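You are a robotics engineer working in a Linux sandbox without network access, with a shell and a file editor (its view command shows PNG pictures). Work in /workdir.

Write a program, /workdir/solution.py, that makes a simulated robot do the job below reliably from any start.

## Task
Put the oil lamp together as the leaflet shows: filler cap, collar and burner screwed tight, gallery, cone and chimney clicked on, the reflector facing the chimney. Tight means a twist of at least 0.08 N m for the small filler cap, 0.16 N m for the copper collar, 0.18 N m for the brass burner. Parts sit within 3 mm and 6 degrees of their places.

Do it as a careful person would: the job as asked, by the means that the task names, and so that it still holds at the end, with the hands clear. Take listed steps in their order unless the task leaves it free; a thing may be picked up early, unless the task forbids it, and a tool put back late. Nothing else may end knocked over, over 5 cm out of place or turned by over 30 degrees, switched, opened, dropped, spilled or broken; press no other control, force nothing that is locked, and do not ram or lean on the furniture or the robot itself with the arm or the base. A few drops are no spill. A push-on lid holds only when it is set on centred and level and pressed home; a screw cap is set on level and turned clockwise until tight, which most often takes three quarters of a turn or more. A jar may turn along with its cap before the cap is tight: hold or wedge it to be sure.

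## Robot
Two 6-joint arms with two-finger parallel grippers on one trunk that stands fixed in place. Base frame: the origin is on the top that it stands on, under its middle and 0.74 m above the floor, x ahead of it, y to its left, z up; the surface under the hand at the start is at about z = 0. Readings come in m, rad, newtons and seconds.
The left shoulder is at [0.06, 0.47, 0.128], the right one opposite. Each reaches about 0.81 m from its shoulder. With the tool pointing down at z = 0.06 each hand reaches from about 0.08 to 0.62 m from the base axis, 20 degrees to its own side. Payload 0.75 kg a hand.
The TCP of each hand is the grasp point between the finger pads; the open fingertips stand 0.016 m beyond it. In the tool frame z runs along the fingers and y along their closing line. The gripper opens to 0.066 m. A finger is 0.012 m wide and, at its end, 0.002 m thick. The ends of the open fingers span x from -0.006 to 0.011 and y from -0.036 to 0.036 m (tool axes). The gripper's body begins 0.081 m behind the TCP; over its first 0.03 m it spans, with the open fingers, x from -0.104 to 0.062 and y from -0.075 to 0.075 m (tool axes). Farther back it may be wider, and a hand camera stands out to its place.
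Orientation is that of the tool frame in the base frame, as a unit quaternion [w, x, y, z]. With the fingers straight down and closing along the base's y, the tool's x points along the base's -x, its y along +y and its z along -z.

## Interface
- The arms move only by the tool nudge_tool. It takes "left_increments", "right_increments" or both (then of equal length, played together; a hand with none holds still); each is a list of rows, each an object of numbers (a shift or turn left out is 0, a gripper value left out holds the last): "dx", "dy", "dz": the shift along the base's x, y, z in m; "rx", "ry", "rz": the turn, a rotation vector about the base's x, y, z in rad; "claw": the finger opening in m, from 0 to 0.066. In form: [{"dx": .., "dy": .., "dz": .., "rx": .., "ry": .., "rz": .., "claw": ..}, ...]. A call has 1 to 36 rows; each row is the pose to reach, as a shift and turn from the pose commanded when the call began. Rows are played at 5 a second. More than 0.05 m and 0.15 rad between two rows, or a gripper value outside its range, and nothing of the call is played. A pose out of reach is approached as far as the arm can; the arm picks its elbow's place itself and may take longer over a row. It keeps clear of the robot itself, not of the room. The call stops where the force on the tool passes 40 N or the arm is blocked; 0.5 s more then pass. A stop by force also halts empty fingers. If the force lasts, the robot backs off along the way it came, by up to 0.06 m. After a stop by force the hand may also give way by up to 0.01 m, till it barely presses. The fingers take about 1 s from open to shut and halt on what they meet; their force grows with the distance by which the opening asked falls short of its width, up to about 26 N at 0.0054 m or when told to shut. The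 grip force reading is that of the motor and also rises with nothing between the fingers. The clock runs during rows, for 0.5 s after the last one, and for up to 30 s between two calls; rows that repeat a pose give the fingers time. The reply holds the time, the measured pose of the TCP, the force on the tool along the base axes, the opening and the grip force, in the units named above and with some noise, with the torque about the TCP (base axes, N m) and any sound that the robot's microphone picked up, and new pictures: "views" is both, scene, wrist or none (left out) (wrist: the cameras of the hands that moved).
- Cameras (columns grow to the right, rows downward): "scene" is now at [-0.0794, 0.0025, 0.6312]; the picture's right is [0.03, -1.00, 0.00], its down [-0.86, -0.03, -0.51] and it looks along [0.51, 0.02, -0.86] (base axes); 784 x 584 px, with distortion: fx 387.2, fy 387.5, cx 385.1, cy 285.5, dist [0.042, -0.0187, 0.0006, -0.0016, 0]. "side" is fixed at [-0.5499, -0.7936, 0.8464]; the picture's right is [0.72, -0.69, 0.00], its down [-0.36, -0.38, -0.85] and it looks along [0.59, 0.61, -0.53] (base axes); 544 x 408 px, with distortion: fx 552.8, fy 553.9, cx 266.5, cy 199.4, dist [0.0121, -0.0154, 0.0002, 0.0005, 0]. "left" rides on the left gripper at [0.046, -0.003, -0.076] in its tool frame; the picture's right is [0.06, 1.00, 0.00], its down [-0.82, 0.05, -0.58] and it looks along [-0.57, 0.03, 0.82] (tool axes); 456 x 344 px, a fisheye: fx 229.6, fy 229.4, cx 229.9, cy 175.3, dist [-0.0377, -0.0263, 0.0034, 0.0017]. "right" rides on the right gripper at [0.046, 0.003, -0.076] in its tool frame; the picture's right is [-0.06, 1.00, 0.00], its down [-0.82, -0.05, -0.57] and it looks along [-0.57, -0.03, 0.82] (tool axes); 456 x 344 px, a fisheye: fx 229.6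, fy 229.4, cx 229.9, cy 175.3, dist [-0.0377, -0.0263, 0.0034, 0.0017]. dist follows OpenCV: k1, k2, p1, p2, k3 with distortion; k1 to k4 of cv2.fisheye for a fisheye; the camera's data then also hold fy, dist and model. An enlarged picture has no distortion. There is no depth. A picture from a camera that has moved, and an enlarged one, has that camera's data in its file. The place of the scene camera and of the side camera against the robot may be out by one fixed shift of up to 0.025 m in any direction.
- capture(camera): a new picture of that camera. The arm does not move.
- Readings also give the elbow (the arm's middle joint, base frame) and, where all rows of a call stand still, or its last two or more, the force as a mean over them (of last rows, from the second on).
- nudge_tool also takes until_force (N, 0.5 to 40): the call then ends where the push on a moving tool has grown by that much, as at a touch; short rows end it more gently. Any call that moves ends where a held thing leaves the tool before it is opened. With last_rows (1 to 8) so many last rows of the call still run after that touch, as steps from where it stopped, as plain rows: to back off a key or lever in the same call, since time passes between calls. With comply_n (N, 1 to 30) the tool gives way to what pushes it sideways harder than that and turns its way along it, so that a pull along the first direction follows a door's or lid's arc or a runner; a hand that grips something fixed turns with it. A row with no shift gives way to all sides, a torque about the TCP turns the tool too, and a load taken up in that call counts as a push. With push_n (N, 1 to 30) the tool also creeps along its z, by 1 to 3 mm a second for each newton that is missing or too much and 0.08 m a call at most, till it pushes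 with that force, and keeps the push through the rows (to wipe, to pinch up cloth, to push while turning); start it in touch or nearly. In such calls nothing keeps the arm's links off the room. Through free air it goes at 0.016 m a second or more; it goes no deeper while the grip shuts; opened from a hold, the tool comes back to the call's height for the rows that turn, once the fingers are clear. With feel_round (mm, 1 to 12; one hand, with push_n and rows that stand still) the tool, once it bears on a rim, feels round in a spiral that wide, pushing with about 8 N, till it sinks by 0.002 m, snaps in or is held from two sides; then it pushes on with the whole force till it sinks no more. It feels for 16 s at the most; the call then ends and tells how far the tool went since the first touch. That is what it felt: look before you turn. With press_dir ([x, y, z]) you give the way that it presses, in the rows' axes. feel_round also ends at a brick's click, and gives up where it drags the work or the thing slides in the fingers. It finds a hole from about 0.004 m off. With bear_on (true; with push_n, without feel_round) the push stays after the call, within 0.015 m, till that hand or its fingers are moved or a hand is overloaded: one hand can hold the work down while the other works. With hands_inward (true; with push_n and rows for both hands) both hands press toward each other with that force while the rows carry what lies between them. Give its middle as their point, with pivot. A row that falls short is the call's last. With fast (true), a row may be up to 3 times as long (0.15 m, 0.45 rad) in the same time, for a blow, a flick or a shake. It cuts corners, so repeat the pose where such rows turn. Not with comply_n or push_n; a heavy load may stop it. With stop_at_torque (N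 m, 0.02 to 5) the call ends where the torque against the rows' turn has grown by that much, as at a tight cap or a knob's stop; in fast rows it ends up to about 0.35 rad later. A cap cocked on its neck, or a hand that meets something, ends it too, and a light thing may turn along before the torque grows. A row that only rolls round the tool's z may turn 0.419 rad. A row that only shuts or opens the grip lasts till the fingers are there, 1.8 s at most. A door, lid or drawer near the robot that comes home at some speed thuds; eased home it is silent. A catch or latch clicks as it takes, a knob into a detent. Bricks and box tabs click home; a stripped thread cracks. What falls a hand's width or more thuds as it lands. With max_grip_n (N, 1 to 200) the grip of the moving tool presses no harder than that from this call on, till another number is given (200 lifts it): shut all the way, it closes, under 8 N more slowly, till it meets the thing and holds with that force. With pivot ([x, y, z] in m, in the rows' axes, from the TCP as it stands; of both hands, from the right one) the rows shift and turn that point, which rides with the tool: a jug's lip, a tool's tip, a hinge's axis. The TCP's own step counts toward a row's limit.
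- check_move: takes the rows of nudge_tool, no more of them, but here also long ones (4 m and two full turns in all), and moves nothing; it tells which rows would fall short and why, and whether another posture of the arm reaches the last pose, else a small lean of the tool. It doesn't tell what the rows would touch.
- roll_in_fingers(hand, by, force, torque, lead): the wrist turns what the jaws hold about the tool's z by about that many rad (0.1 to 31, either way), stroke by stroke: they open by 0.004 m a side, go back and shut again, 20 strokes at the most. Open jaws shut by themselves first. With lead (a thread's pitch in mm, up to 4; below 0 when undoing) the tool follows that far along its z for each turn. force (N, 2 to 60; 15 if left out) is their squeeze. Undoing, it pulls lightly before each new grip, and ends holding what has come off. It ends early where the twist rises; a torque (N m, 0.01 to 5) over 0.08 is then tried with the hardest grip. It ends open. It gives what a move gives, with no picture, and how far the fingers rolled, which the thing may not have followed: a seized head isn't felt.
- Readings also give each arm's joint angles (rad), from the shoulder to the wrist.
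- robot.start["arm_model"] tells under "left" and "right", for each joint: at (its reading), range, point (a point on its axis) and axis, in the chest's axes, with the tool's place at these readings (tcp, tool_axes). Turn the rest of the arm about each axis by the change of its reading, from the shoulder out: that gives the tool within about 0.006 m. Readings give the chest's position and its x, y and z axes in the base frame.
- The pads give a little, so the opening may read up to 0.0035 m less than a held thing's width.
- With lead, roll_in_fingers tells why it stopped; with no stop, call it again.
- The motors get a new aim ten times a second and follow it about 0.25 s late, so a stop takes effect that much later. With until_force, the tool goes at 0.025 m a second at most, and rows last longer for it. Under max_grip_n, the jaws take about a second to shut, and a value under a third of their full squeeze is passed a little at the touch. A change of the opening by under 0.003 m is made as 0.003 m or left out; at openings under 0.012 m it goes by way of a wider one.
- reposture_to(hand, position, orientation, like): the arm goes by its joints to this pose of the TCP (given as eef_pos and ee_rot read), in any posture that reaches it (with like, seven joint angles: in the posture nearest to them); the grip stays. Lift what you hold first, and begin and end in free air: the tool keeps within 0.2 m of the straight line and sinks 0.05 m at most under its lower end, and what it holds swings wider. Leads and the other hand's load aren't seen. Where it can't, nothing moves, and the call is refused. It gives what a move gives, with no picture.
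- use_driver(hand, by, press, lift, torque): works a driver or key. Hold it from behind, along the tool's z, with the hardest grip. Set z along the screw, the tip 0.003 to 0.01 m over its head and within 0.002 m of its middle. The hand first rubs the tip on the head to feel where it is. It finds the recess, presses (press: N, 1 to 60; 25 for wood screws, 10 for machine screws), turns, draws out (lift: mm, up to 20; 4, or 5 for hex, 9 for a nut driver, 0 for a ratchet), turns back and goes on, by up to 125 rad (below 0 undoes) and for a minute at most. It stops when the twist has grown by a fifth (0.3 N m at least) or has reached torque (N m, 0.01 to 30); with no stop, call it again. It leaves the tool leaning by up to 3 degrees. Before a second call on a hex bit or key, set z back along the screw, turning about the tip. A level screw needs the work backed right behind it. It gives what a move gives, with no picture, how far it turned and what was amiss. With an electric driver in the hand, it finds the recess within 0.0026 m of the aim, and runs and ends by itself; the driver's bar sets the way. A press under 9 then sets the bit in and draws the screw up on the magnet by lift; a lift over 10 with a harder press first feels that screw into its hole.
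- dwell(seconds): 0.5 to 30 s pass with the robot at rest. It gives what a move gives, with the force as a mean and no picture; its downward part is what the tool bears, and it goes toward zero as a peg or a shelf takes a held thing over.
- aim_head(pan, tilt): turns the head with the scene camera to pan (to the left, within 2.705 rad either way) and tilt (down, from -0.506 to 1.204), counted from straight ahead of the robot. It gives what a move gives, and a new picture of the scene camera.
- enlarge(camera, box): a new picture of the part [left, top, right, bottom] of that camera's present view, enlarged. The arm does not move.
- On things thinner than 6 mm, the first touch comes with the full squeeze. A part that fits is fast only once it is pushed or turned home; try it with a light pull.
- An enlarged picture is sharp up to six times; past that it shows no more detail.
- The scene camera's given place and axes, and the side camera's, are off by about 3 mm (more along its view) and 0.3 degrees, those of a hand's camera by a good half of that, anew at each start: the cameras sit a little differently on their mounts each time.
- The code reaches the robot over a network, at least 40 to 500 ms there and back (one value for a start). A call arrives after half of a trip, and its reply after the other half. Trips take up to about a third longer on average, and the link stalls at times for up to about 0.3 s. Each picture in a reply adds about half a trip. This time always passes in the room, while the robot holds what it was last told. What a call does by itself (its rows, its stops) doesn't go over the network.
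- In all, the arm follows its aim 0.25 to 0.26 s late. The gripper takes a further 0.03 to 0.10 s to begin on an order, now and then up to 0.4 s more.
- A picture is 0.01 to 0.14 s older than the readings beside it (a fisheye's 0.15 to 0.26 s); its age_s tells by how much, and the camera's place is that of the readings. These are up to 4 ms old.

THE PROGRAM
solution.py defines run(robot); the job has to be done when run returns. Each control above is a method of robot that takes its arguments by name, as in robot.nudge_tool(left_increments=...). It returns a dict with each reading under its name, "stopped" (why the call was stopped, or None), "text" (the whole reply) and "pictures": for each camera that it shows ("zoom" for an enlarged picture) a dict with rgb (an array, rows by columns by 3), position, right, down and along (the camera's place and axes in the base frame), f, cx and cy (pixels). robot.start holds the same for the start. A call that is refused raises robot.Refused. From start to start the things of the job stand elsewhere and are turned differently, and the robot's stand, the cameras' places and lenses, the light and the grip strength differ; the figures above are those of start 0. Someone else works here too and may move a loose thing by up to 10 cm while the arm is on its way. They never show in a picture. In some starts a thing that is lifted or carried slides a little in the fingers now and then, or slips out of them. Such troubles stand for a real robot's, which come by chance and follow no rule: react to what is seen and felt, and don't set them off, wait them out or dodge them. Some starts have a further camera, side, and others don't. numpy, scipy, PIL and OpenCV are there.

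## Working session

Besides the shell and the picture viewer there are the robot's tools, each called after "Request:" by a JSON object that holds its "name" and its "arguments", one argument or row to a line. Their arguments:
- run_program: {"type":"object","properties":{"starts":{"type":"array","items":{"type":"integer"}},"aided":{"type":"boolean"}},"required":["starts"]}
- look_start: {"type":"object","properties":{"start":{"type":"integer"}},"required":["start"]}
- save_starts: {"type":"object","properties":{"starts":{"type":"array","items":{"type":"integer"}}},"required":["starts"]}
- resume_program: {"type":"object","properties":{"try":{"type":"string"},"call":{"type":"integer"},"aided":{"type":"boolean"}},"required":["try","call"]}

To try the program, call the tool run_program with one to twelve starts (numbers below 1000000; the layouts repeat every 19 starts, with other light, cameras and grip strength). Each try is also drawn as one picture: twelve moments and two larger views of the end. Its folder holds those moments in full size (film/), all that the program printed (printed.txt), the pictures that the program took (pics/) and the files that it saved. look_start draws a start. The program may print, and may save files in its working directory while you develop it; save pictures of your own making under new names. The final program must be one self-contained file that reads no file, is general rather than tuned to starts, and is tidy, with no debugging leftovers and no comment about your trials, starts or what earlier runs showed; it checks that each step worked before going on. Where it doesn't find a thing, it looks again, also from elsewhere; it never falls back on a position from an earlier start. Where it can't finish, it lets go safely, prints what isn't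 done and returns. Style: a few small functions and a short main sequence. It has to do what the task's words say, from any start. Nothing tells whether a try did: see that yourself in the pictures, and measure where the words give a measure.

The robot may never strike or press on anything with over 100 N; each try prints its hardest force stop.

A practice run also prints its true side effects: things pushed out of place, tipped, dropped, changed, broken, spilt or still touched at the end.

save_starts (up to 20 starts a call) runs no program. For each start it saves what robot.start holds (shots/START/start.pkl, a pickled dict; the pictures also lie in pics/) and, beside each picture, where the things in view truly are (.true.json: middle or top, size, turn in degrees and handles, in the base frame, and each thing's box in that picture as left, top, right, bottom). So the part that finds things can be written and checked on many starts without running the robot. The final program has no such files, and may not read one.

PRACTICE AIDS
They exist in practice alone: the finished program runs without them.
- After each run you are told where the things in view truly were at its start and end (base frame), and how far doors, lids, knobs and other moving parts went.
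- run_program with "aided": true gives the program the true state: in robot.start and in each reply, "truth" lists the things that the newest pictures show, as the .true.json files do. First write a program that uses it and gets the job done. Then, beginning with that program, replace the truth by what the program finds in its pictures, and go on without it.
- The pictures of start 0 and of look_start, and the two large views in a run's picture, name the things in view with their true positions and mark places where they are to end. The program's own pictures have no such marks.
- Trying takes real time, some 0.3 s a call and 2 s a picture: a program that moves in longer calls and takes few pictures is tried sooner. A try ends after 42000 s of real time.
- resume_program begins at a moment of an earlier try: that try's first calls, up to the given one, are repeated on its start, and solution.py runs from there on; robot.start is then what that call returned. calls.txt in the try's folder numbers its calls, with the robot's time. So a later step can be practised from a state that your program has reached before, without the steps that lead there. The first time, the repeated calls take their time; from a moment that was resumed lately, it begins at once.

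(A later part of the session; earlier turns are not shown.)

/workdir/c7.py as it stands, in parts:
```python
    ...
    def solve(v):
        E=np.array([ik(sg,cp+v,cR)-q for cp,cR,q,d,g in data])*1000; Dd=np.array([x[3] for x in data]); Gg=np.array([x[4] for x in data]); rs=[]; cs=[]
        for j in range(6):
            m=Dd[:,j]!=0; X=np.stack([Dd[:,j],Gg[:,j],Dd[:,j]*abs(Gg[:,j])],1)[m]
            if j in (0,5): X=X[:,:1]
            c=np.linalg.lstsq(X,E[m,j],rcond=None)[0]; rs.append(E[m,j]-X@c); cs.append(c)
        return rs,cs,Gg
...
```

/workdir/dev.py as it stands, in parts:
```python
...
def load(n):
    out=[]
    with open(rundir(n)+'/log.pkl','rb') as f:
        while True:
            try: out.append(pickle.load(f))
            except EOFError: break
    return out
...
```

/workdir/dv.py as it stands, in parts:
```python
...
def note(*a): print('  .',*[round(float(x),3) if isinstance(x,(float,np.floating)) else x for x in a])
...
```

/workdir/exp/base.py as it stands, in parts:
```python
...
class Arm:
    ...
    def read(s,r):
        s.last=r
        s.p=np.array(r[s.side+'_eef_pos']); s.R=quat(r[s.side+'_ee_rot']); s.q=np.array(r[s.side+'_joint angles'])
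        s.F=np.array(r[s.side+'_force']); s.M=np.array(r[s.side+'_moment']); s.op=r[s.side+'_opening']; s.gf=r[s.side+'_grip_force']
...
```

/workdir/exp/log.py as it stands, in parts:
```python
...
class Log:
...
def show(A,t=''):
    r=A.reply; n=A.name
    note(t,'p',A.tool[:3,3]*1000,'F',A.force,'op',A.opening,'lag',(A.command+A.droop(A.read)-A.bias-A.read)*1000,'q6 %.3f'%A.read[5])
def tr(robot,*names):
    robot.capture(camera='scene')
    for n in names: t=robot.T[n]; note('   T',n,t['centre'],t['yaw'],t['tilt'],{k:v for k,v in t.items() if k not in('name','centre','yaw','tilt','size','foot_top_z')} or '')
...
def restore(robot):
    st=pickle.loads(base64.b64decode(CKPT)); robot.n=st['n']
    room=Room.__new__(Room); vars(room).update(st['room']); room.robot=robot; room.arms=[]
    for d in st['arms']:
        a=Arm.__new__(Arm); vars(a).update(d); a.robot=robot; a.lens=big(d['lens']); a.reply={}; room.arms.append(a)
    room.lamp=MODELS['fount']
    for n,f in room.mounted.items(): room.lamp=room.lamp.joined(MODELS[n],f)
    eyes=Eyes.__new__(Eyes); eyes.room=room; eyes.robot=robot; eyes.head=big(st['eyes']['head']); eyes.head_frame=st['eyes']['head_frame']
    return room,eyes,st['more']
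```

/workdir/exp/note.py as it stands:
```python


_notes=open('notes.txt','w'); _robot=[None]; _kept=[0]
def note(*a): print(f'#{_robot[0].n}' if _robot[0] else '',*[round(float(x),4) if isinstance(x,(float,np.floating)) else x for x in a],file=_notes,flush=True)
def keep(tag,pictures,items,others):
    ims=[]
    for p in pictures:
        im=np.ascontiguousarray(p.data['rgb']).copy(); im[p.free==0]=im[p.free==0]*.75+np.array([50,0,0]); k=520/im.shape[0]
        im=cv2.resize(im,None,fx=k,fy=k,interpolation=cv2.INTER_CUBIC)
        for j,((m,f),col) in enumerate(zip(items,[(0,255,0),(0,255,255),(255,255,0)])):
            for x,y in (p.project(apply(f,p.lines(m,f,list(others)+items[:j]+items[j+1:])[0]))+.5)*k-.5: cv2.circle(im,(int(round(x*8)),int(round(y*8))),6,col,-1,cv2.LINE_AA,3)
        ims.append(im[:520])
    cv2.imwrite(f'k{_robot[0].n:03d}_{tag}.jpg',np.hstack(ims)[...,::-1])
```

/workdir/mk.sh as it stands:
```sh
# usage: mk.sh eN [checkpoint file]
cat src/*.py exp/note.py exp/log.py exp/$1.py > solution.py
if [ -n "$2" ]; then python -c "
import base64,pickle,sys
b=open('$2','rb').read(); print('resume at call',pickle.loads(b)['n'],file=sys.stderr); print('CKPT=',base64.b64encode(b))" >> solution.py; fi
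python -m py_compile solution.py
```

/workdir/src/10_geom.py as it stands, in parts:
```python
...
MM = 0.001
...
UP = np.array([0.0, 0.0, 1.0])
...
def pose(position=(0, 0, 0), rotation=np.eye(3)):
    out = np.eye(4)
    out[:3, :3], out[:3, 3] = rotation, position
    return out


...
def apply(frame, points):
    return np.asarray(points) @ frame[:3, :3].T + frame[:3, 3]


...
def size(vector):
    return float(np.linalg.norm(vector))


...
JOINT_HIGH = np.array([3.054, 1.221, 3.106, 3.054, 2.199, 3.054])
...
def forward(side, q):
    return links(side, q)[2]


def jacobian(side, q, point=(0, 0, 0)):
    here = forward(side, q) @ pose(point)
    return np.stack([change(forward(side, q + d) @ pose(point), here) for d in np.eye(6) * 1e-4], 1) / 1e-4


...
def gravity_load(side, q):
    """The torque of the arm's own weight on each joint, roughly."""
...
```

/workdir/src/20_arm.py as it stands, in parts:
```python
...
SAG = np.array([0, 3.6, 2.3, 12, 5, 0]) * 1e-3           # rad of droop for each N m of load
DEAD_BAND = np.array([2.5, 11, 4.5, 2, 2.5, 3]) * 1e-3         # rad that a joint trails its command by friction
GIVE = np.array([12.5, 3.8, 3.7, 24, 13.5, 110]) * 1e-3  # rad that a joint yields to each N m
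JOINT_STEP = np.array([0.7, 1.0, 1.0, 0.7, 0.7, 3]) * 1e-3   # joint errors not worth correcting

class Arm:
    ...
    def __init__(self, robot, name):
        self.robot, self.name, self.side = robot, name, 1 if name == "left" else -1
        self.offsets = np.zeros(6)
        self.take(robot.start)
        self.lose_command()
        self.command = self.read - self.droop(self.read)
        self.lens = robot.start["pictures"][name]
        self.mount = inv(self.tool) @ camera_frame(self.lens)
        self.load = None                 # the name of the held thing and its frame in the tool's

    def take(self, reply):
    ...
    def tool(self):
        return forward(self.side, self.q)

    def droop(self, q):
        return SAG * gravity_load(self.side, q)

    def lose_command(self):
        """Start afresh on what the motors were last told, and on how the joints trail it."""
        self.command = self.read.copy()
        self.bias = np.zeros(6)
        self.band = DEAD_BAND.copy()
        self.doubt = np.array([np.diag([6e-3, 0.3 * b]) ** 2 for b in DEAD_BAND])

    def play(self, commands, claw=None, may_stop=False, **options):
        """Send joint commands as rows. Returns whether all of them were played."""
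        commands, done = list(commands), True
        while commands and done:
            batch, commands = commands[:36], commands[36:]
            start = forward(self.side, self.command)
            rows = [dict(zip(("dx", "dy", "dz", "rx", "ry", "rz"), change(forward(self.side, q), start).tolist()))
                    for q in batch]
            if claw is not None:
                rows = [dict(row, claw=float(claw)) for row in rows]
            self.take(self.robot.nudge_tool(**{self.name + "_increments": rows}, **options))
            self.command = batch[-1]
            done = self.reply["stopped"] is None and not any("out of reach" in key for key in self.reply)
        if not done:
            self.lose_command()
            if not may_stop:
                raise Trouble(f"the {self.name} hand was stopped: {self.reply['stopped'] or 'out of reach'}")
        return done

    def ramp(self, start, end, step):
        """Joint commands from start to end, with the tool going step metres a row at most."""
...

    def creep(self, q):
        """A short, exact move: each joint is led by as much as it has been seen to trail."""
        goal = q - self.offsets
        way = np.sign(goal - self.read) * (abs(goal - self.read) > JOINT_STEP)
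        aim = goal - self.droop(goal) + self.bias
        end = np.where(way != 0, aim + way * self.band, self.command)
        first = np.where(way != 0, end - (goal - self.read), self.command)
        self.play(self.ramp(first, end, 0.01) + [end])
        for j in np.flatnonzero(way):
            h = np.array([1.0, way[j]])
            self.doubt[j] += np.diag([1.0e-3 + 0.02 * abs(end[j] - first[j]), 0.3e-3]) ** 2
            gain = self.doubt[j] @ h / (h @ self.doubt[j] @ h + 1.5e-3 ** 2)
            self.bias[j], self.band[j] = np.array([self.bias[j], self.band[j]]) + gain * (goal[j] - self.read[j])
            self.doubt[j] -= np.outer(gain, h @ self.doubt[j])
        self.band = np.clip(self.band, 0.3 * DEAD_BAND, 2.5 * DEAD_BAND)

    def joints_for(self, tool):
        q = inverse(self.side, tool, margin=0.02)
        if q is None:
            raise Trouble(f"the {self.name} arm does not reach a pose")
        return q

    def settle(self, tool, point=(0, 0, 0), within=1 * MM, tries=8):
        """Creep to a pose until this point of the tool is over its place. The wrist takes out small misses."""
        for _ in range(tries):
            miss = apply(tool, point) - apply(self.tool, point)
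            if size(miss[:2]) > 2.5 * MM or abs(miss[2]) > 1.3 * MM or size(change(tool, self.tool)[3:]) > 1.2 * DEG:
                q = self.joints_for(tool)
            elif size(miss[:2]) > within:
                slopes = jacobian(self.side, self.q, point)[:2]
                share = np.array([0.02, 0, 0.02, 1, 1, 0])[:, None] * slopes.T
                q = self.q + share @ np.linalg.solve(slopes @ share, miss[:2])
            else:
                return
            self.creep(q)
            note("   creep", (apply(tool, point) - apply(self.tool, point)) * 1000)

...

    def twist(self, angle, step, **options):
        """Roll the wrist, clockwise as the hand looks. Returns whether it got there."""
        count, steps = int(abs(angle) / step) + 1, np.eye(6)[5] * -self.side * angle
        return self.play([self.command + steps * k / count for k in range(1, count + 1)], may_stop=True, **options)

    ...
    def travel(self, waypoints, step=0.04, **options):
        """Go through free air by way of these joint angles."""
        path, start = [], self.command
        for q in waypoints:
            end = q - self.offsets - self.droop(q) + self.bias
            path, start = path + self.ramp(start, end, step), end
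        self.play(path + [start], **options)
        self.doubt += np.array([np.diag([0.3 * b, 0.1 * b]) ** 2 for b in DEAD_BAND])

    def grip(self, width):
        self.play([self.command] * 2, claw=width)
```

```bash
cd /workdir && grep -l stop_at_torque runs/*/solution.py; cat exp/e7.py; d=$(dirname $(grep -l stop_at_torque runs/*/solution.py | tail -1)); cut -c1-330 $d/printed.txt | head -50
```

```text
runs/014_start11/solution.py
runs/016_start11/solution.py
def run(robot):
    robot,L,R=setup(robot); rng=np.random.default_rng(1)
    R.travel([R.joints_for(downward(.26,-.5,.28,0))])
    L.grip(0.0); out=[]
    for x,y in ((.12,.15),(.4,.12)):
        go(L,downward(x,y,.26,-1.2)); go(L,downward(x,y,.05,-1.2)); down_to(L,downward(x,y,.005,-1.2),4)
        c=L.command.copy(); J=jacobian(1,L.q); tau=J.T@np.r_[0,0,-1,0,0,0]
        for k in range(16):
            F=(k%8+1)*2.5
            L.play([c+F*tau*np.array([0,5,5,0,0,0])*1e-3+rng.normal(size=6)*np.array([8,5,5,12,12,0])*1e-3*F/20]*4)
            out.append(np.r_[L.command-L.read,jacobian(1,L.read).T@np.r_[L.force,L.reply['left_moment']],L.force,gravity_load(1,L.read)])
            if k<8: show(L,str(F))
        L.play([c]*2); go(L,downward(x,y,.26,-1.2))
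    d=np.array(out)
    for j in range(6):
        X=np.c_[d[:,j],np.arange(32)<16,np.arange(32)>=16]; k=np.linalg.lstsq(X,d[:,6+j],rcond=None)[0]
        print(j,'kp',k,'res',np.std(X@k-d[:,6+j]),'range',np.ptp(d[:,6+j]),'grav',d[[0,-1],15+j])
#2 twist -5.61 q6 2.55 p [204.33 -23.04  68.37]  F [-0.9  3.3  2.9] M [-0.01, -0.08, -0.03] op 0.0497 0.1 
   T fount [0.26, -0.038, 0.033] -40.0 0 
   T cap [0.209, -0.02, 0.066] 138.0 0 
#11  fine8 p [209.79 -20.27  74.2 ] [ 0.79 -0.27  0.2  -0.01 -0.15  0.25] F [ 1.  -1.5 -1.7] M [0.12, 0.08, 0.02] op 0.0495 0.0 
#12 grip p [208.62 -21.33  75.77]  F [ 0.87 -3.06 -0.67] M [0.04, 0.0, -0.01] op 0.0223 29.7 
#13 twist 0.68 q6 1.84 p [207.33 -25.47  72.83]  F [-3.6  9.6 13.1] M [0.46, 0.19, 0.04] op 0.0225 29.6 
   T cap [0.21, -0.025, 0.066] 100.0 0 
   T fount [0.261, -0.041, 0.033] -38.0 0 
#15 twist 0.70 q6 1.14 p [207.85 -26.51  70.19]  F [-3.2  6.4 16.6] M [0.46, 0.07, 0.04] op 0.0225 30.4 
   T cap [0.211, -0.028, 0.066] 59.0 0 
   T fount [0.262, -0.043, 0.033] -37.0 0 
#17 twist 0.72 q6 0.42 p [209.19 -26.84  69.34]  F [-2.7  7.9 12.3] M [0.21, -0.06, 0.03] op 0.0223 30.5 
   T cap [0.211, -0.03, 0.065] 18.0 0 
   T fount [0.262, -0.045, 0.033] -37.0 0 
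#19 twist 0.34 q6 0.08 p [210.06 -27.34  68.12]  F [ 1.2 -2.   5.5] M [0.08, -0.03, -0.02] op 0.0221 30.0 {'stopped': 'stopped in row 8 (left hand): the torque grew by the amount asked; the commanded pose is now the measured one', 'stopped in row 8 (left hand)': 'the torque grew by the amount asked; the commanded pose is now the
   T cap [0.211, -0.03, 0.065] -1.0 0 
   T fount [0.262, -0.045, 0.033] -37.0 0 
#21 still p [210.06 -27.34  68.12]  F [ 0.95 -1.78  3.47] M [0.12, -0.03, -0.03] op 0.0221 29.9 
#22 still p [210.06 -27.34  68.12]  F [ 0.75 -1.47  3.05] M [0.16, -0.01, -0.05] op 0.0221 30.0 
#23 still p [210.06 -27.34  68.12]  F [ 0.26 -1.78  3.15] M [0.14, -0.01, -0.03] op 0.0221 29.8 
#24 still p [210.06 -27.34  68.12]  F [ 0.45 -1.75  3.18] M [0.16, -0.05, -0.03] op 0.0221 30.0 
#25 twist 0.03 q6 0.05 p [210.51 -28.91  67.89]  F [0.3 1.6 0.3] M [-0.18, -0.07, -0.01] op 0.0221 30.0 {'stopped': 'stopped in row 4 (left hand): the torque grew by the amount asked; the commanded pose is now the measured one', 'stopped in row 4 (left hand)': 'the torque grew by the amount asked; the commanded pose is now the m
   T cap [0.211, -0.031, 0.065] -3.0 0 
   T fount [0.262, -0.046, 0.033] -36.0 0 
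#27 twist 0.05 q6 0.00 p [211.82 -32.4   67.86]  F [ 0.5 -2.5  6. ] M [0.19, -0.04, -0.02] op 0.0221 30.8 {'stopped': 'stopped in row 5 (left hand): the torque grew by the amount asked; the commanded pose is now the measured one', 'stopped in row 5 (left hand)': 'the torque grew by the amount asked; the commanded pose is now the
   T cap [0.212, -0.035, 0.065] -6.0 0 
   T fount [0.263, -0.051, 0.033] -38.0 0 
#29 twist 0.06 q6 -0.06 p [212.85 -34.09  68.11]  F [-0.1 -2.5  5.6] M [0.23, -0.08, -0.01] op 0.0221 29.8 {'stopped': 'stopped in row 6 (left hand): the torque grew by the amount asked; the commanded pose is now the measured one', 'stopped in row 6 (left hand)': 'the torque grew by the amount asked; the commanded pose is now th
   T cap [0.213, -0.037, 0.065] -9.0 0 
   T fount [0.264, -0.053, 0.033] -38.0 0 
```

```bash
cd /workdir && python - <<'E'
import re
s=open('src/20_arm.py').read()
a=s.index('JOINT_STEP ='); b=s.index('\n',a)
s=s[:a].rstrip('\n')+s[b:]
s=s.replace('''        self.take(robot.start)
        self.lose_command()
        self.command = self.read - self.droop(self.read)
''','''        self.bias = np.zeros(6)          # what the commands have lately needed beyond the known droop
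        self.way = np.zeros(6)           # the side from which each joint came at the last exact move
        self.take(robot.start)
        self.command = self.aim_for(self.q)
''')
a=s.index('    def droop('); b=s.index('    def play(')
s=s[:a]+'''    def aim_for(self, q):
        """The command that takes the joints to q, friction aside."""
        return q - self.offsets - SAG * gravity_load(self.side, q) + self.bias

'''+s[b:]
s=s.replace('            self.lose_command()\n','            self.command = self.read.copy()\n')
a=s.index('    def creep('); b=s.index('    def joints_for(')
s=s[:a]+s[b:]
a=s.index('    def settle('); b=s.index('    def twist(')
s=s[:a]+'''    def settle(self, tool, point=(0, 0, 0), onward=-UP, within=0.7 * MM):
        """Go exactly to a pose. Each joint comes in the way that it will go onward, so its friction stays the same."""
        q = self.joints_for(tool)
        self.way = np.where(np.linalg.solve(jacobian(self.side, q), np.r_[onward, 0, 0, 0]) < -0.15, -1, 1)
        for gain in (0.9, 0.6, 0.5, 0.4, 0.4):
            end = self.aim_for(q) + self.way * DEAD_BAND
            back = end - self.way * (2 * DEAD_BAND + 0.006)
            self.play(self.ramp(self.command, back, 0.015) + [back, end, end])
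            self.bias += gain * (q - self.q)
            miss = apply(tool, point) - apply(self.tool, point)
            note("   settle", miss * 1000, (q - self.q) * 1000)
            if size(miss * [1, 1, 0.5]) < within:
                return

    def advance(self, tool, step=0.004):
        """Go on from a settled pose. What stops the hand meets a push of about a newton a millimetre."""
        end = self.aim_for(self.joints_for(tool)) + self.way * DEAD_BAND
        self.play(self.ramp(self.command, end, step) + [end])

    def press(self, newtons):
        """Bear straight down on what the hand holds or touches; below zero, pull it up; at zero, let it be."""
        give = GIVE * jacobian(self.side, self.q)[2] * -newtons
        end = self.aim_for(self.q) + give + np.sign(give) * np.minimum(np.abs(give), DEAD_BAND)
        self.play(self.ramp(self.command, end, 0.006) + [end] * 2)

    @property
    def wrist_torque(self):
        """The clockwise twist that the hand exerts, by how far its last joint trails."""
        return (-self.side * (self.command - self.aim_for(self.q))[5] - DEAD_BAND[5]) / GIVE[5]

    def wrist_room(self, way):
        """How far the wrist can still roll, clockwise (1) or back (-1)."""
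        return JOINT_HIGH[5] - 0.12 + way * self.side * self.read[5]

'''+s[b:]
s=s.replace('end = q - self.offsets - self.droop(q) + self.bias','end = self.aim_for(q)')
a=s.index('        self.doubt += np.array'); b=s.index('\n',a)
s=s[:a]+s[b+1:]
open('src/20_arm.py','w').write(s)
s=open('exp/log.py').read()
s=s.replace("(A.command+A.droop(A.read)-A.bias-A.read)*1000","(A.command-A.aim_for(A.q))*1000").replace("'q6 %.3f'%A.read[5]","'q6 %.3f'%A.read[5],'Nm %.3f'%A.wrist_torque")
s=s.replace("a.reply={};","a.reply={}; a.way=getattr(a,'way',np.zeros(6));")
open('exp/log.py','w').write(s)
E
cat > exp/e13.py <<'E'
def run(robot):
    robot=Log(robot); room,eyes,more=restore(robot)
    A=room.arms[0]; show(A,'start')
    for stroke in range(5):
        A.press(4); show(A,'press'); tr(robot,'cap','fount')
        ok=A.twist(A.wrist_room(1),0.25,stop_at_torque=0.05); show(A,'twist'); tr(robot,'cap','fount')
        if not ok: break
        A.press(0); show(A,'relax'); A.grip(0.045); show(A,'open')
        A.twist(-A.wrist_room(-1),0.4); show(A,'back')
        A.grip(0); show(A,'grip'); tr(robot,'cap','fount')
    A.press(8); show(A,'press'); tr(robot,'cap','fount')
    for k in range(14):
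        A.twist(0.03,0.04); show(A,'step')
        if k%3==2: tr(robot,'cap','fount')
E
sh mk.sh e13 runs/024_start5/ck_cap_in.pkl
```

```text
resume at call 108
```

Request:
{"name": "resume_program", "arguments": {
  "try": "024_start5",
  "call": 108,
  "aided": true
}}

```text
start 5: the program ran to its end; ended at 231 s after 51 calls; force stops 0; side effects: filler cap is still touched; picture: runs/026_start5/film.png
truly, at the start (base frame, m): lamp fount middle [0.234, 0.051, 0.033], turned -109.0 degrees; lamp wick middle [0.201, 0.326, 0.056], turned -52.0 degrees; tin reflector middle [0.241, 0.264, 0.097], turned -52.0 degrees; small filler cap middle [0.074, 0.264, 0.01], turned 105.0 degrees; copper collar middle [0.388, 0.277, 0.013], turned 73.0 degrees; brass burner middle [0.156, -0.124, 0.017], turned -111.0 degrees; pronged gallery middle [0.427, -0.298, 0.007], turned 64.0 degrees; flame cone middle [0.382, 0.074, 0.016], turned 132.0 degrees; glass chimney middle [0.259, -0.222, 0.031], turned -162.0 degrees; wick holder middle [0.23, 0.29, 0.023], turned -52.0 degrees; leaflet middle [0.551, 0.107, 0.133], turned -91.0 degrees
truly, at the end (base frame, m): lamp fount middle [0.228, 0.043, 0.033], turned -113.0 degrees; lamp wick middle [0.201, 0.326, 0.056], turned -52.0 degrees; tin reflector middle [0.241, 0.264, 0.097], turned -52.0 degrees; small filler cap middle [0.23, 0.096, 0.063], turned -54.0 degrees; copper collar middle [0.388, 0.277, 0.013], turned 73.0 degrees; brass burner middle [0.156, -0.124, 0.017], turned -111.0 degrees; pronged gallery middle [0.427, -0.298, 0.007], turned 64.0 degrees; flame cone middle [0.382, 0.074, 0.016], turned 132.0 degrees; glass chimney middle [0.259, -0.222, 0.031], turned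 -162.0 degrees; wick holder middle [0.23, 0.29, 0.023], turned -52.0 degrees; leaflet middle [0.551, 0.107, 0.133], turned -91.0 degrees
```

```bash
cd /workdir && cut -c1-200 runs/026_start5/notes.txt; cat runs/026_start5/printed.txt | tail
```

```text
#108 start p [233.05  93.35  78.91] F [-2.   2.8  1.6] op 0.0232 lag [ 0.71  8.55  0.04 -0.33  2.94  7.66] q6 0.098 Nm -0.097
#109 press p [232.76  93.53  78.81] F [ 0.1  -0.87  4.57] op 0.0232 lag [-0.38 12.73  7.38 -0.59 -1.06  0.  ] q6 0.098 Nm -0.027
#110    T cap [0.23, 0.097, 0.067] 137.0 0 
#110    T fount [0.231, 0.043, 0.033] -109.0 0 
#111 twist p [233.04  93.26  77.42] F [ 0.  -2.   6.1] op 0.0232 lag [  7.63  17.98  -5.86 -18.12  20.37  14.  ] q6 -2.948 Nm -0.155
#112    T cap [0.23, 0.097, 0.066] -36.0 0 
#112    T fount [0.231, 0.043, 0.033] -109.0 0 
#113 relax p [233.21  93.28  77.22] F [-0.21  0.69  4.47] op 0.0232 lag [  5.51   4.39  -7.74 -11.88  11.29  14.  ] q6 -2.962 Nm -0.155
#114 open p [233.55  92.71  77.22] F [ 0.28 -1.4   0.94] op 0.0452 lag [  5.61   4.32  -7.6  -11.83  14.43  14.  ] q6 -2.962 Nm -0.155
#115 back p [233.83  92.    77.98] F [ 0.8 -1.3  0.3] op 0.0452 lag [  9.45   4.33  -5.05 -20.96  13.82  26.  ] q6 2.922 Nm -0.264
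#116 grip p [233.95  92.26  77.93] F [ 0.11 -0.5  -0.11] op 0.0236 lag [  8.48   3.95  -4.54 -17.46  12.33  21.  ] q6 2.927 Nm -0.218
#117    T cap [0.23, 0.097, 0.066] -36.0 0 
#117    T fount [0.231, 0.044, 0.033] -109.0 0 
#118 press p [234.1   92.28  77.74] F [ 0.1  -0.8   9.53] op 0.0236 lag [  5.44  15.71   2.26 -13.43   8.31  11.  ] q6 2.916 Nm -0.127
#119    T cap [0.23, 0.097, 0.066] -37.0 0 
#119    T fount [0.231, 0.044, 0.033] -109.0 0 
#120 twist p [234.59  92.68  74.58] F [ 1.5 -4.1  0.2] op 0.0236 lag [  6.87  13.5   -5.99 -13.66  21.41  11.  ] q6 -2.934 Nm -0.127
#121    T cap [0.23, 0.097, 0.065] -13.0 0 
#121    T fount [0.23, 0.044, 0.033] -110.0 0 
#122 relax p [234.04  91.76  74.62] F [-0.44 -0.81  3.03] op 0.0238 lag [  2.32   4.49  -7.27 -10.8   13.16  16.  ] q6 -2.950 Nm -0.173
#123 open p [234.68  90.94  74.54] F [ 0.79 -2.17  0.48] op 0.0448 lag [  2.69   3.73  -6.41 -10.63  17.11  17.  ] q6 -2.951 Nm -0.182
#124 back p [234.89  90.98  75.74] F [ 0.6 -1.9  0.3] op 0.0448 lag [  6.18   4.26  -3.06 -17.48  11.4   31.  ] q6 2.920 Nm -0.309
#125 grip p [233.96  90.49  74.48] F [ 1.04 -2.37  0.87] op 0.0234 lag [  4.37   3.88  -7.24 -19.42  18.46  22.  ] q6 2.929 Nm -0.227
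#126    T cap [0.23, 0.096, 0.065] -14.0 0 
#126    T fount [0.231, 0.043, 0.033] -109.0 0 
#127 press p [234.2   89.52  74.01] F [ 0.09 -0.69  9.88] op 0.0232 lag [  6.97  13.8    3.69 -20.59  11.18  25.  ] q6 2.904 Nm -0.255
#128    T cap [0.23, 0.096, 0.065] -13.0 0 
#128    T fount [0.231, 0.043, 0.033] -109.0 0 
#129 twist p [236.21  90.34  70.98] F [ 2.2 -4.9  3.4] op 0.0224 lag [  8.89  12.04  -4.58 -13.57  26.24   7.  ] q6 -2.916 Nm -0.091
#130    T cap [0.23, 0.096, 0.064] 20.0 4 
#130    T fount [0.232, 0.041, 0.038] -108.0 4 
#131 relax p [235.69  89.44  70.42] F [ 0.83 -2.68  3.18] op 0.0224 lag [  1.94   0.79  -3.99 -10.09   8.68  14.  ] q6 -2.930 Nm -0.155
#132 open p [236.36  89.37  68.29] F [ 1.57 -3.37 -0.04] op 0.0444 lag [  4.68   0.39 -11.74 -14.22  23.05  18.  ] q6 -2.934 Nm -0.191
#133 back p [236.89  88.43  70.92] F [ 1.1 -1.9 -0.7] op 0.0444 lag [  8.36   1.07  -3.46 -22.41  13.93  36.  ] q6 2.916 Nm -0.355
#134 grip p [234.27  87.43  70.72] F [ 0.17 -2.67  0.22] op 0.0226 lag [  1.68   0.87  -3.87 -22.28  13.74  25.  ] q6 2.927 Nm -0.255
#135    T cap [0.23, 0.095, 0.063] 19.0 0 
#135    T fount [0.228, 0.042, 0.033] -112.0 0 
#136 press p [234.55  86.13  70.28] F [ 0.94 -1.61  7.35] op 0.022 lag [  5.34  14.7    2.19 -19.35  15.57  28.  ] q6 2.899 Nm -0.282
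#137    T cap [0.23, 0.095, 0.063] 19.0 0 
#137    T fount [0.228, 0.042, 0.033] -112.0 0 
#138 !! {'stopped': 'stopped in row 5 (left hand): the torque grew by the amount asked; the commanded pose is now the measured one', 'stopped in row 5 (left hand)': 'the torque grew by the amount aske
#138 twist p [229.13  85.99  70.79] F [ 1.6 -0.4  4.8] op 0.0212 lag [  4.5   26.92   1.92 -12.85  -0.03  13.79] q6 2.065 Nm -0.153
#139    T cap [0.23, 0.095, 0.063] -24.0 0 
#139    T fount [0.228, 0.042, 0.033] -112.0 0 
#140 press p [229.09  86.    70.88] F [ 2.04 -4.88  3.89] op 0.0212 lag [  2.82  26.72   7.72 -13.75   8.23   6.  ] q6 2.059 Nm -0.082
#141    T cap [0.23, 0.095, 0.063] -23.0 0 
#141    T fount [0.228, 0.042, 0.033] -112.0 0 
#142 step p [228.98  86.05  70.87] F [ 1.3 -3.4  2.6] op 0.0212 lag [  4.63  26.2    8.14 -18.46   6.74   3.  ] q6 2.032 Nm -0.055
#143 step p [228.6   85.96  70.59] F [ 2.3 -4.9  4.6] op 0.0212 lag [  3.84  25.65   7.94 -18.78   6.83  -0.  ] q6 2.005 Nm -0.027
#144 step p [228.4   86.03  70.66] F [ 0.6 -2.1  6.4] op 0.0212 lag [  4.24  26.19   7.18 -20.61   6.95   3.  ] q6 1.972 Nm -0.055
#145    T cap [0.23, 0.095, 0.063] -28.0 0 
#145    T fount [0.228, 0.042, 0.033] -112.0 0 
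#146 step p [227.5   85.55  70.73] F [ 0.4 -6.3  1.4] op 0.02 lag [  1.67  27.11   5.99 -20.44   9.1   11.  ] q6 1.934 Nm -0.127
#147 step p [227.3   85.64  70.73] F [ 1.  -4.4  1. ] op 0.0198 lag [  1.4   27.31   5.67 -20.55   8.79   6.  ] q6 1.909 Nm -0.082
#148 step p [226.61  85.49  70.8 ] F [ 0.3 -3.3  0.5] op 0.0196 lag [  1.46  27.07   6.   -24.56   7.12  11.  ] q6 1.874 Nm -0.127
#149    T cap [0.23, 0.096, 0.063] -40.0 0 
#149    T fount [0.228, 0.042, 0.033] -113.0 0 
#150 step p [226.29  85.68  70.81] F [ 0.4 -4.2  1.4] op 0.0196 lag [  1.12  27.     6.18 -24.71   5.26   8.  ] q6 1.847 Nm -0.100
#151 step p [226.06  85.41  70.62] F [-0.9 -2.1  2.5] op 0.0194 lag [  0.14  26.36   6.5  -24.28   5.78   5.  ] q6 1.820 Nm -0.073
#152 step p [225.77  85.49  70.62] F [-1.6 -1.   1.7] op 0.0192 lag [ -0.31  26.6    6.1  -24.47   5.39  10.  ] q6 1.785 Nm -0.118
#153    T cap [0.23, 0.096, 0.063] -45.0 0 
#153    T fount [0.228, 0.042, 0.033] -112.0 0 
#154 step p [225.07  85.83  70.61] F [-1.6 -1.4  1.7] op 0.0192 lag [ -1.21  27.13   5.26 -24.83   3.57   7.  ] q6 1.758 Nm -0.091
#155 step p [224.84  86.03  70.61] F [-1.2 -1.5  0.3] op 0.0192 lag [ -1.38  27.     5.51 -24.91   1.79   9.  ] q6 1.726 Nm -0.109
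#156 step p [224.57  86.22  70.61] F [-1.3 -1.4  0.4] op 0.0192 lag [ -1.93  26.88   5.77 -24.3    0.03   7.  ] q6 1.698 Nm -0.091
#157    T cap [0.23, 0.096, 0.063] -50.0 0 
#157    T fount [0.228, 0.043, 0.033] -113.0 0 
#158 step p [224.64  86.33  70.91] F [-1.1 -1.2  0.4] op 0.019 lag [ -1.65  27.14   6.5  -24.2   -1.6    6.  ] q6 1.669 Nm -0.082
#159 step p [224.33  86.7   70.8 ] F [-0.5 -0.1  0.1] op 0.019 lag [ -1.85  27.27   5.93 -24.27  -3.05  11.  ] q6 1.634 Nm -0.127
```

```bash
cd /workdir && python - <<'E'
import pickle,glob,numpy as np
for f in sorted(glob.glob('shots/*/start.pkl'))[:20]:
    s=pickle.load(open(f,'rb')); print(f,s['left_eef_pos'],s['left_ee_rot'],s['right_eef_pos'],s['right_ee_rot'])
E
cat > exp/e14.py <<'E'
def run(robot):
    robot=Log(robot); room,eyes,more=restore(robot)
    A=room.arms[0]; show(A,'start')
    def rolls():
        for way in (1,-1,1,-1):
            for k in range(2):
                A.twist(way*A.wrist_room(way)/(2-k),0.4); note(way,'cmd-read',(A.command-A.read)*1000,A.tool[:3,3]*1000,A.reply['left_moment'])
    rolls()
    T=forward(1,A.command); x,y,z,w=Rotation.from_matrix(T[:3,:3]).as_quat()
    r=robot.reposture_to(hand='left',position=T[:3,3].tolist(),orientation=[w,x,y,z]); A.take(r); note(r['text'][-400:],r['time_s'])
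    note('cmd-read',(A.command-A.read)*1000)
    rolls()
E
sh mk.sh e14 runs/024_start5/ck_cap_over.pkl
```

```text
shots/0/start.pkl [0.2849, 0.0448, 0.2608] [-0.004, 0.002, 1.0, 0.008] [0.3137, -0.1616, 0.262] [-0.004, -0.003, 1.0, -0.005]
shots/1/start.pkl [0.3301, 0.3768, 0.3232] [-0.006, 0.0, 1.0, 0.003] [0.3007, -0.47, 0.3245] [-0.006, -0.001, 1.0, -0.001]
shots/10/start.pkl [0.3188, 0.1518, 0.2616] [-0.005, 0.002, 1.0, 0.006] [0.3362, -0.1079, 0.2609] [-0.005, -0.002, 1.0, -0.007]
shots/11/start.pkl [0.3453, 0.0705, 0.2605] [-0.006, 0.003, 1.0, 0.007] [0.3059, -0.175, 0.2616] [-0.005, -0.001, 1.0, -0.005]
shots/12/start.pkl [0.2565, 0.1332, 0.3007] [-0.004, 0.002, 1.0, 0.008] [0.3067, -0.1747, 0.3087] [-0.004, -0.002, 1.0, -0.006]
shots/13/start.pkl [0.3431, 0.0803, 0.2606] [-0.005, 0.003, 1.0, 0.006] [0.3204, -0.1475, 0.2608] [-0.006, -0.002, 1.0, -0.007]
shots/14/start.pkl [0.3126, 0.1643, 0.2615] [-0.005, 0.003, 1.0, 0.007] [0.3212, -0.1453, 0.2616] [-0.004, -0.002, 1.0, -0.007]
shots/15/start.pkl [0.3719, 0.3056, 0.2619] [-0.007, 0.001, 1.0, 0.004] [0.343, -0.0834, 0.2606] [-0.006, -0.003, 1.0, -0.007]
shots/16/start.pkl [0.3154, 0.1585, 0.2614] [-0.005, 0.002, 1.0, 0.006] [0.3141, -0.1612, 0.2613] [-0.005, -0.002, 1.0, -0.007]
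shots/17/start.pkl [0.3127, 0.1643, 0.2618] [-0.004, 0.002, 1.0, 0.006] [0.3285, -0.1279, 0.2611] [-0.005, -0.003, 1.0, -0.007]
shots/18/start.pkl [0.2862, 0.0331, 0.261] [-0.004, 0.003, 1.0, 0.008] [0.2681, -0.2305, 0.3246] [-0.005, -0.001, 1.0, -0.005]
shots/2/start.pkl [0.2985, 0.1897, 0.2619] [-0.004, 0.002, 1.0, 0.006] [0.2765, -0.082, 0.2969] [-0.004, -0.002, 1.0, -0.006]
shots/3/start.pkl [0.2674, 0.1073, 0.3001] [-0.005, 0.002, 1.0, 0.006] [0.3009, -0.1843, 0.2618] [-0.005, -0.003, 1.0, -0.006]
shots/4/start.pkl [0.3393, 0.0954, 0.2614] [-0.004, 0.004, 1.0, 0.006] [0.2577, -0.1291, 0.3049] [-0.004, -0.002, 1.0, -0.007]
shots/5/start.pkl [0.31, 0.1683, 0.262] [-0.005, 0.002, 1.0, 0.005] [0.3273, -0.1304, 0.2613] [-0.004, -0.004, 1.0, -0.007]
shots/6/start.pkl [0.3111, 0.1659, 0.2617] [-0.005, 0.002, 1.0, 0.005] [0.3438, -0.0806, 0.2601] [-0.005, -0.003, 1.0, -0.007]
shots/7/start.pkl [0.2627, 0.1193, 0.3041] [-0.004, 0.002, 1.0, 0.007] [0.3412, -0.0892, 0.2611] [-0.005, -0.002, 1.0, -0.006]
shots/8/start.pkl [0.2873, 0.0279, 0.2605] [-0.004, 0.003, 1.0, 0.008] [0.2933, -0.1965, 0.2622] [-0.005, -0.002, 1.0, -0.005]
shots/9/start.pkl [0.2957, 0.1938, 0.2614] [-0.005, 0.002, 1.0, 0.007] [0.3431, -0.0845, 0.2611] [-0.005, -0.002, 1.0, -0.007]resume at call 74
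```

Request:
{"name": "resume_program", "arguments": {
  "try": "024_start5",
  "call": 74,
  "aided": true
}}

```text
start 5: the program ran to its end; ended at 171 s after 17 calls; force stops 0; side effects: filler cap is still touched; picture: runs/027_start5/film.png
truly, at the start (base frame, m): lamp fount middle [0.234, 0.051, 0.033], turned -109.0 degrees; lamp wick middle [0.201, 0.326, 0.056], turned -52.0 degrees; tin reflector middle [0.241, 0.264, 0.097], turned -52.0 degrees; small filler cap middle [0.074, 0.264, 0.01], turned 105.0 degrees; copper collar middle [0.388, 0.277, 0.013], turned 73.0 degrees; brass burner middle [0.156, -0.124, 0.017], turned -111.0 degrees; pronged gallery middle [0.427, -0.298, 0.007], turned 64.0 degrees; flame cone middle [0.382, 0.074, 0.016], turned 132.0 degrees; glass chimney middle [0.259, -0.222, 0.031], turned -162.0 degrees; wick holder middle [0.23, 0.29, 0.023], turned -52.0 degrees; leaflet middle [0.551, 0.107, 0.133], turned -91.0 degrees
truly, at the end (base frame, m): lamp fount middle [0.232, 0.043, 0.033], turned -109.0 degrees; lamp wick middle [0.201, 0.326, 0.056], turned -52.0 degrees; tin reflector middle [0.241, 0.264, 0.097], turned -52.0 degrees; small filler cap middle [0.228, 0.102, 0.106], turned -60.0 degrees; copper collar middle [0.388, 0.277, 0.013], turned 73.0 degrees; brass burner middle [0.156, -0.124, 0.017], turned -111.0 degrees; pronged gallery middle [0.427, -0.298, 0.007], turned 64.0 degrees; flame cone middle [0.382, 0.074, 0.016], turned 132.0 degrees; glass chimney middle [0.259, -0.222, 0.031], turned -162.0 degrees; wick holder middle [0.23, 0.29, 0.023], turned -52.0 degrees; leaflet middle [0.551, 0.107, 0.133], turned -91.0 degrees
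```

```bash
cd /workdir && cut -c1-200 runs/027_start5/notes.txt; cat runs/027_start5/printed.txt | tail
```

```text
#74 start p [232.89  97.07 119.94] F [-1.3  4.4 -0.4] op 0.0232 lag [ 5.97 26.8  -7.94 -6.52 -7.13 14.07] q6 0.091 Nm -0.155
#75 1 cmd-read [ -3.   -17.86 -14.31  12.52  21.51 -19.44] [233.98  94.48 119.37] [-0.05, 0.0, 0.01]
#76 1 cmd-read [  2.36 -17.73 -15.47  -6.78  23.33  -0.44] [232.71  93.82 119.14] [0.04, -0.04, -0.02]
#77 -1 cmd-read [ -3.94 -18.91 -10.34  10.53   4.    -2.94] [232.29  96.3  120.03] [0.0, -0.02, -0.01]
#78 -1 cmd-read [  3.58 -22.13  -8.26  -8.68  14.67  15.06] [232.96  93.59 119.38] [0.08, 0.03, 0.02]
#79 1 cmd-read [ -1.62 -22.29  -3.73   9.13   0.4  -17.94] [233.4   95.54 120.54] [0.0, 0.04, 0.0]
#80 1 cmd-read [  2.02 -21.69 -14.4   -4.94  23.37  -5.94] [233.01  93.66 117.8 ] [0.0, 0.0, 0.01]
#81 -1 cmd-read [ -3.3  -22.92  -9.09  10.33   2.47   0.06] [232.5   96.37 118.73] [-0.08, -0.05, -0.03]
#82 -1 cmd-read [  4.57 -22.54  -9.52 -13.28  16.97  18.06] [232.6   93.3  118.88] [0.08, 0.0, -0.01]
#83 8]
right_ee_rot: [0.348, -0.463, 0.815, 0.028]
right_force: [0.3, 0.1, 1.8]
right_moment: [-0.06, -0.07, -0.07]
right_opening: 0.066
right_grip_force: 0.1
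right_joint angles: [1.897, -0.026, 0.0, 2.173, -0.862, 0.977, 1.36]
right_elbow: [0.043, -0.4211, 0.4291]
chest position: [-0.0001, -0.0001, 0.1281]
chest axes: [[1.0, 0.0, 0.0], [0.0, 1.0, 0.0], [0.0, 0.0, 1.0]]
head pan, tilt: [-0.003, 0.922] 153.6
#83 cmd-read [  3.62 -22.5   -9.37  -1.71   5.07   5.06]
#84 1 cmd-read [  1.21 -22.8   -8.9   -1.42   0.55  -7.44] [232.02  96.49 118.86] [-0.07, 0.0, -0.03]
#85 1 cmd-read [  0.87 -22.6   -9.08   2.41   0.32  -5.44] [232.51  96.83 118.88] [-0.02, -0.01, -0.01]
#86 -1 cmd-read [  0.36 -22.71  -8.9    2.19   0.51   9.56] [232.32  96.65 118.88] [-0.01, -0.05, -0.06]
#87 -1 cmd-read [  0.11 -22.62  -9.27   0.06   2.21   4.56] [231.96  96.22 118.82] [-0.01, 0.03, 0.01]
#88 1 cmd-read [  0.39 -22.84  -8.95   0.2    2.54  -4.94] [232.16  96.14 118.83] [-0.06, 0.0, 0.0]
#89 1 cmd-read [  0.14 -22.28  -9.55   2.06   1.85  -4.94] [232.25  96.52 118.88] [-0.07, 0.01, 0.0]
#90 -1 cmd-read [  0.14 -22.52  -8.49   2.06  -3.99   7.06] [231.88  97.3  119.08] [-0.05, 0.01, -0.01]
#91 -1 cmd-read [  0.72 -22.93  -8.34  -1.67   0.3    9.06] [231.84  96.29 118.96] [0.02, 0.03, 0.0]
```

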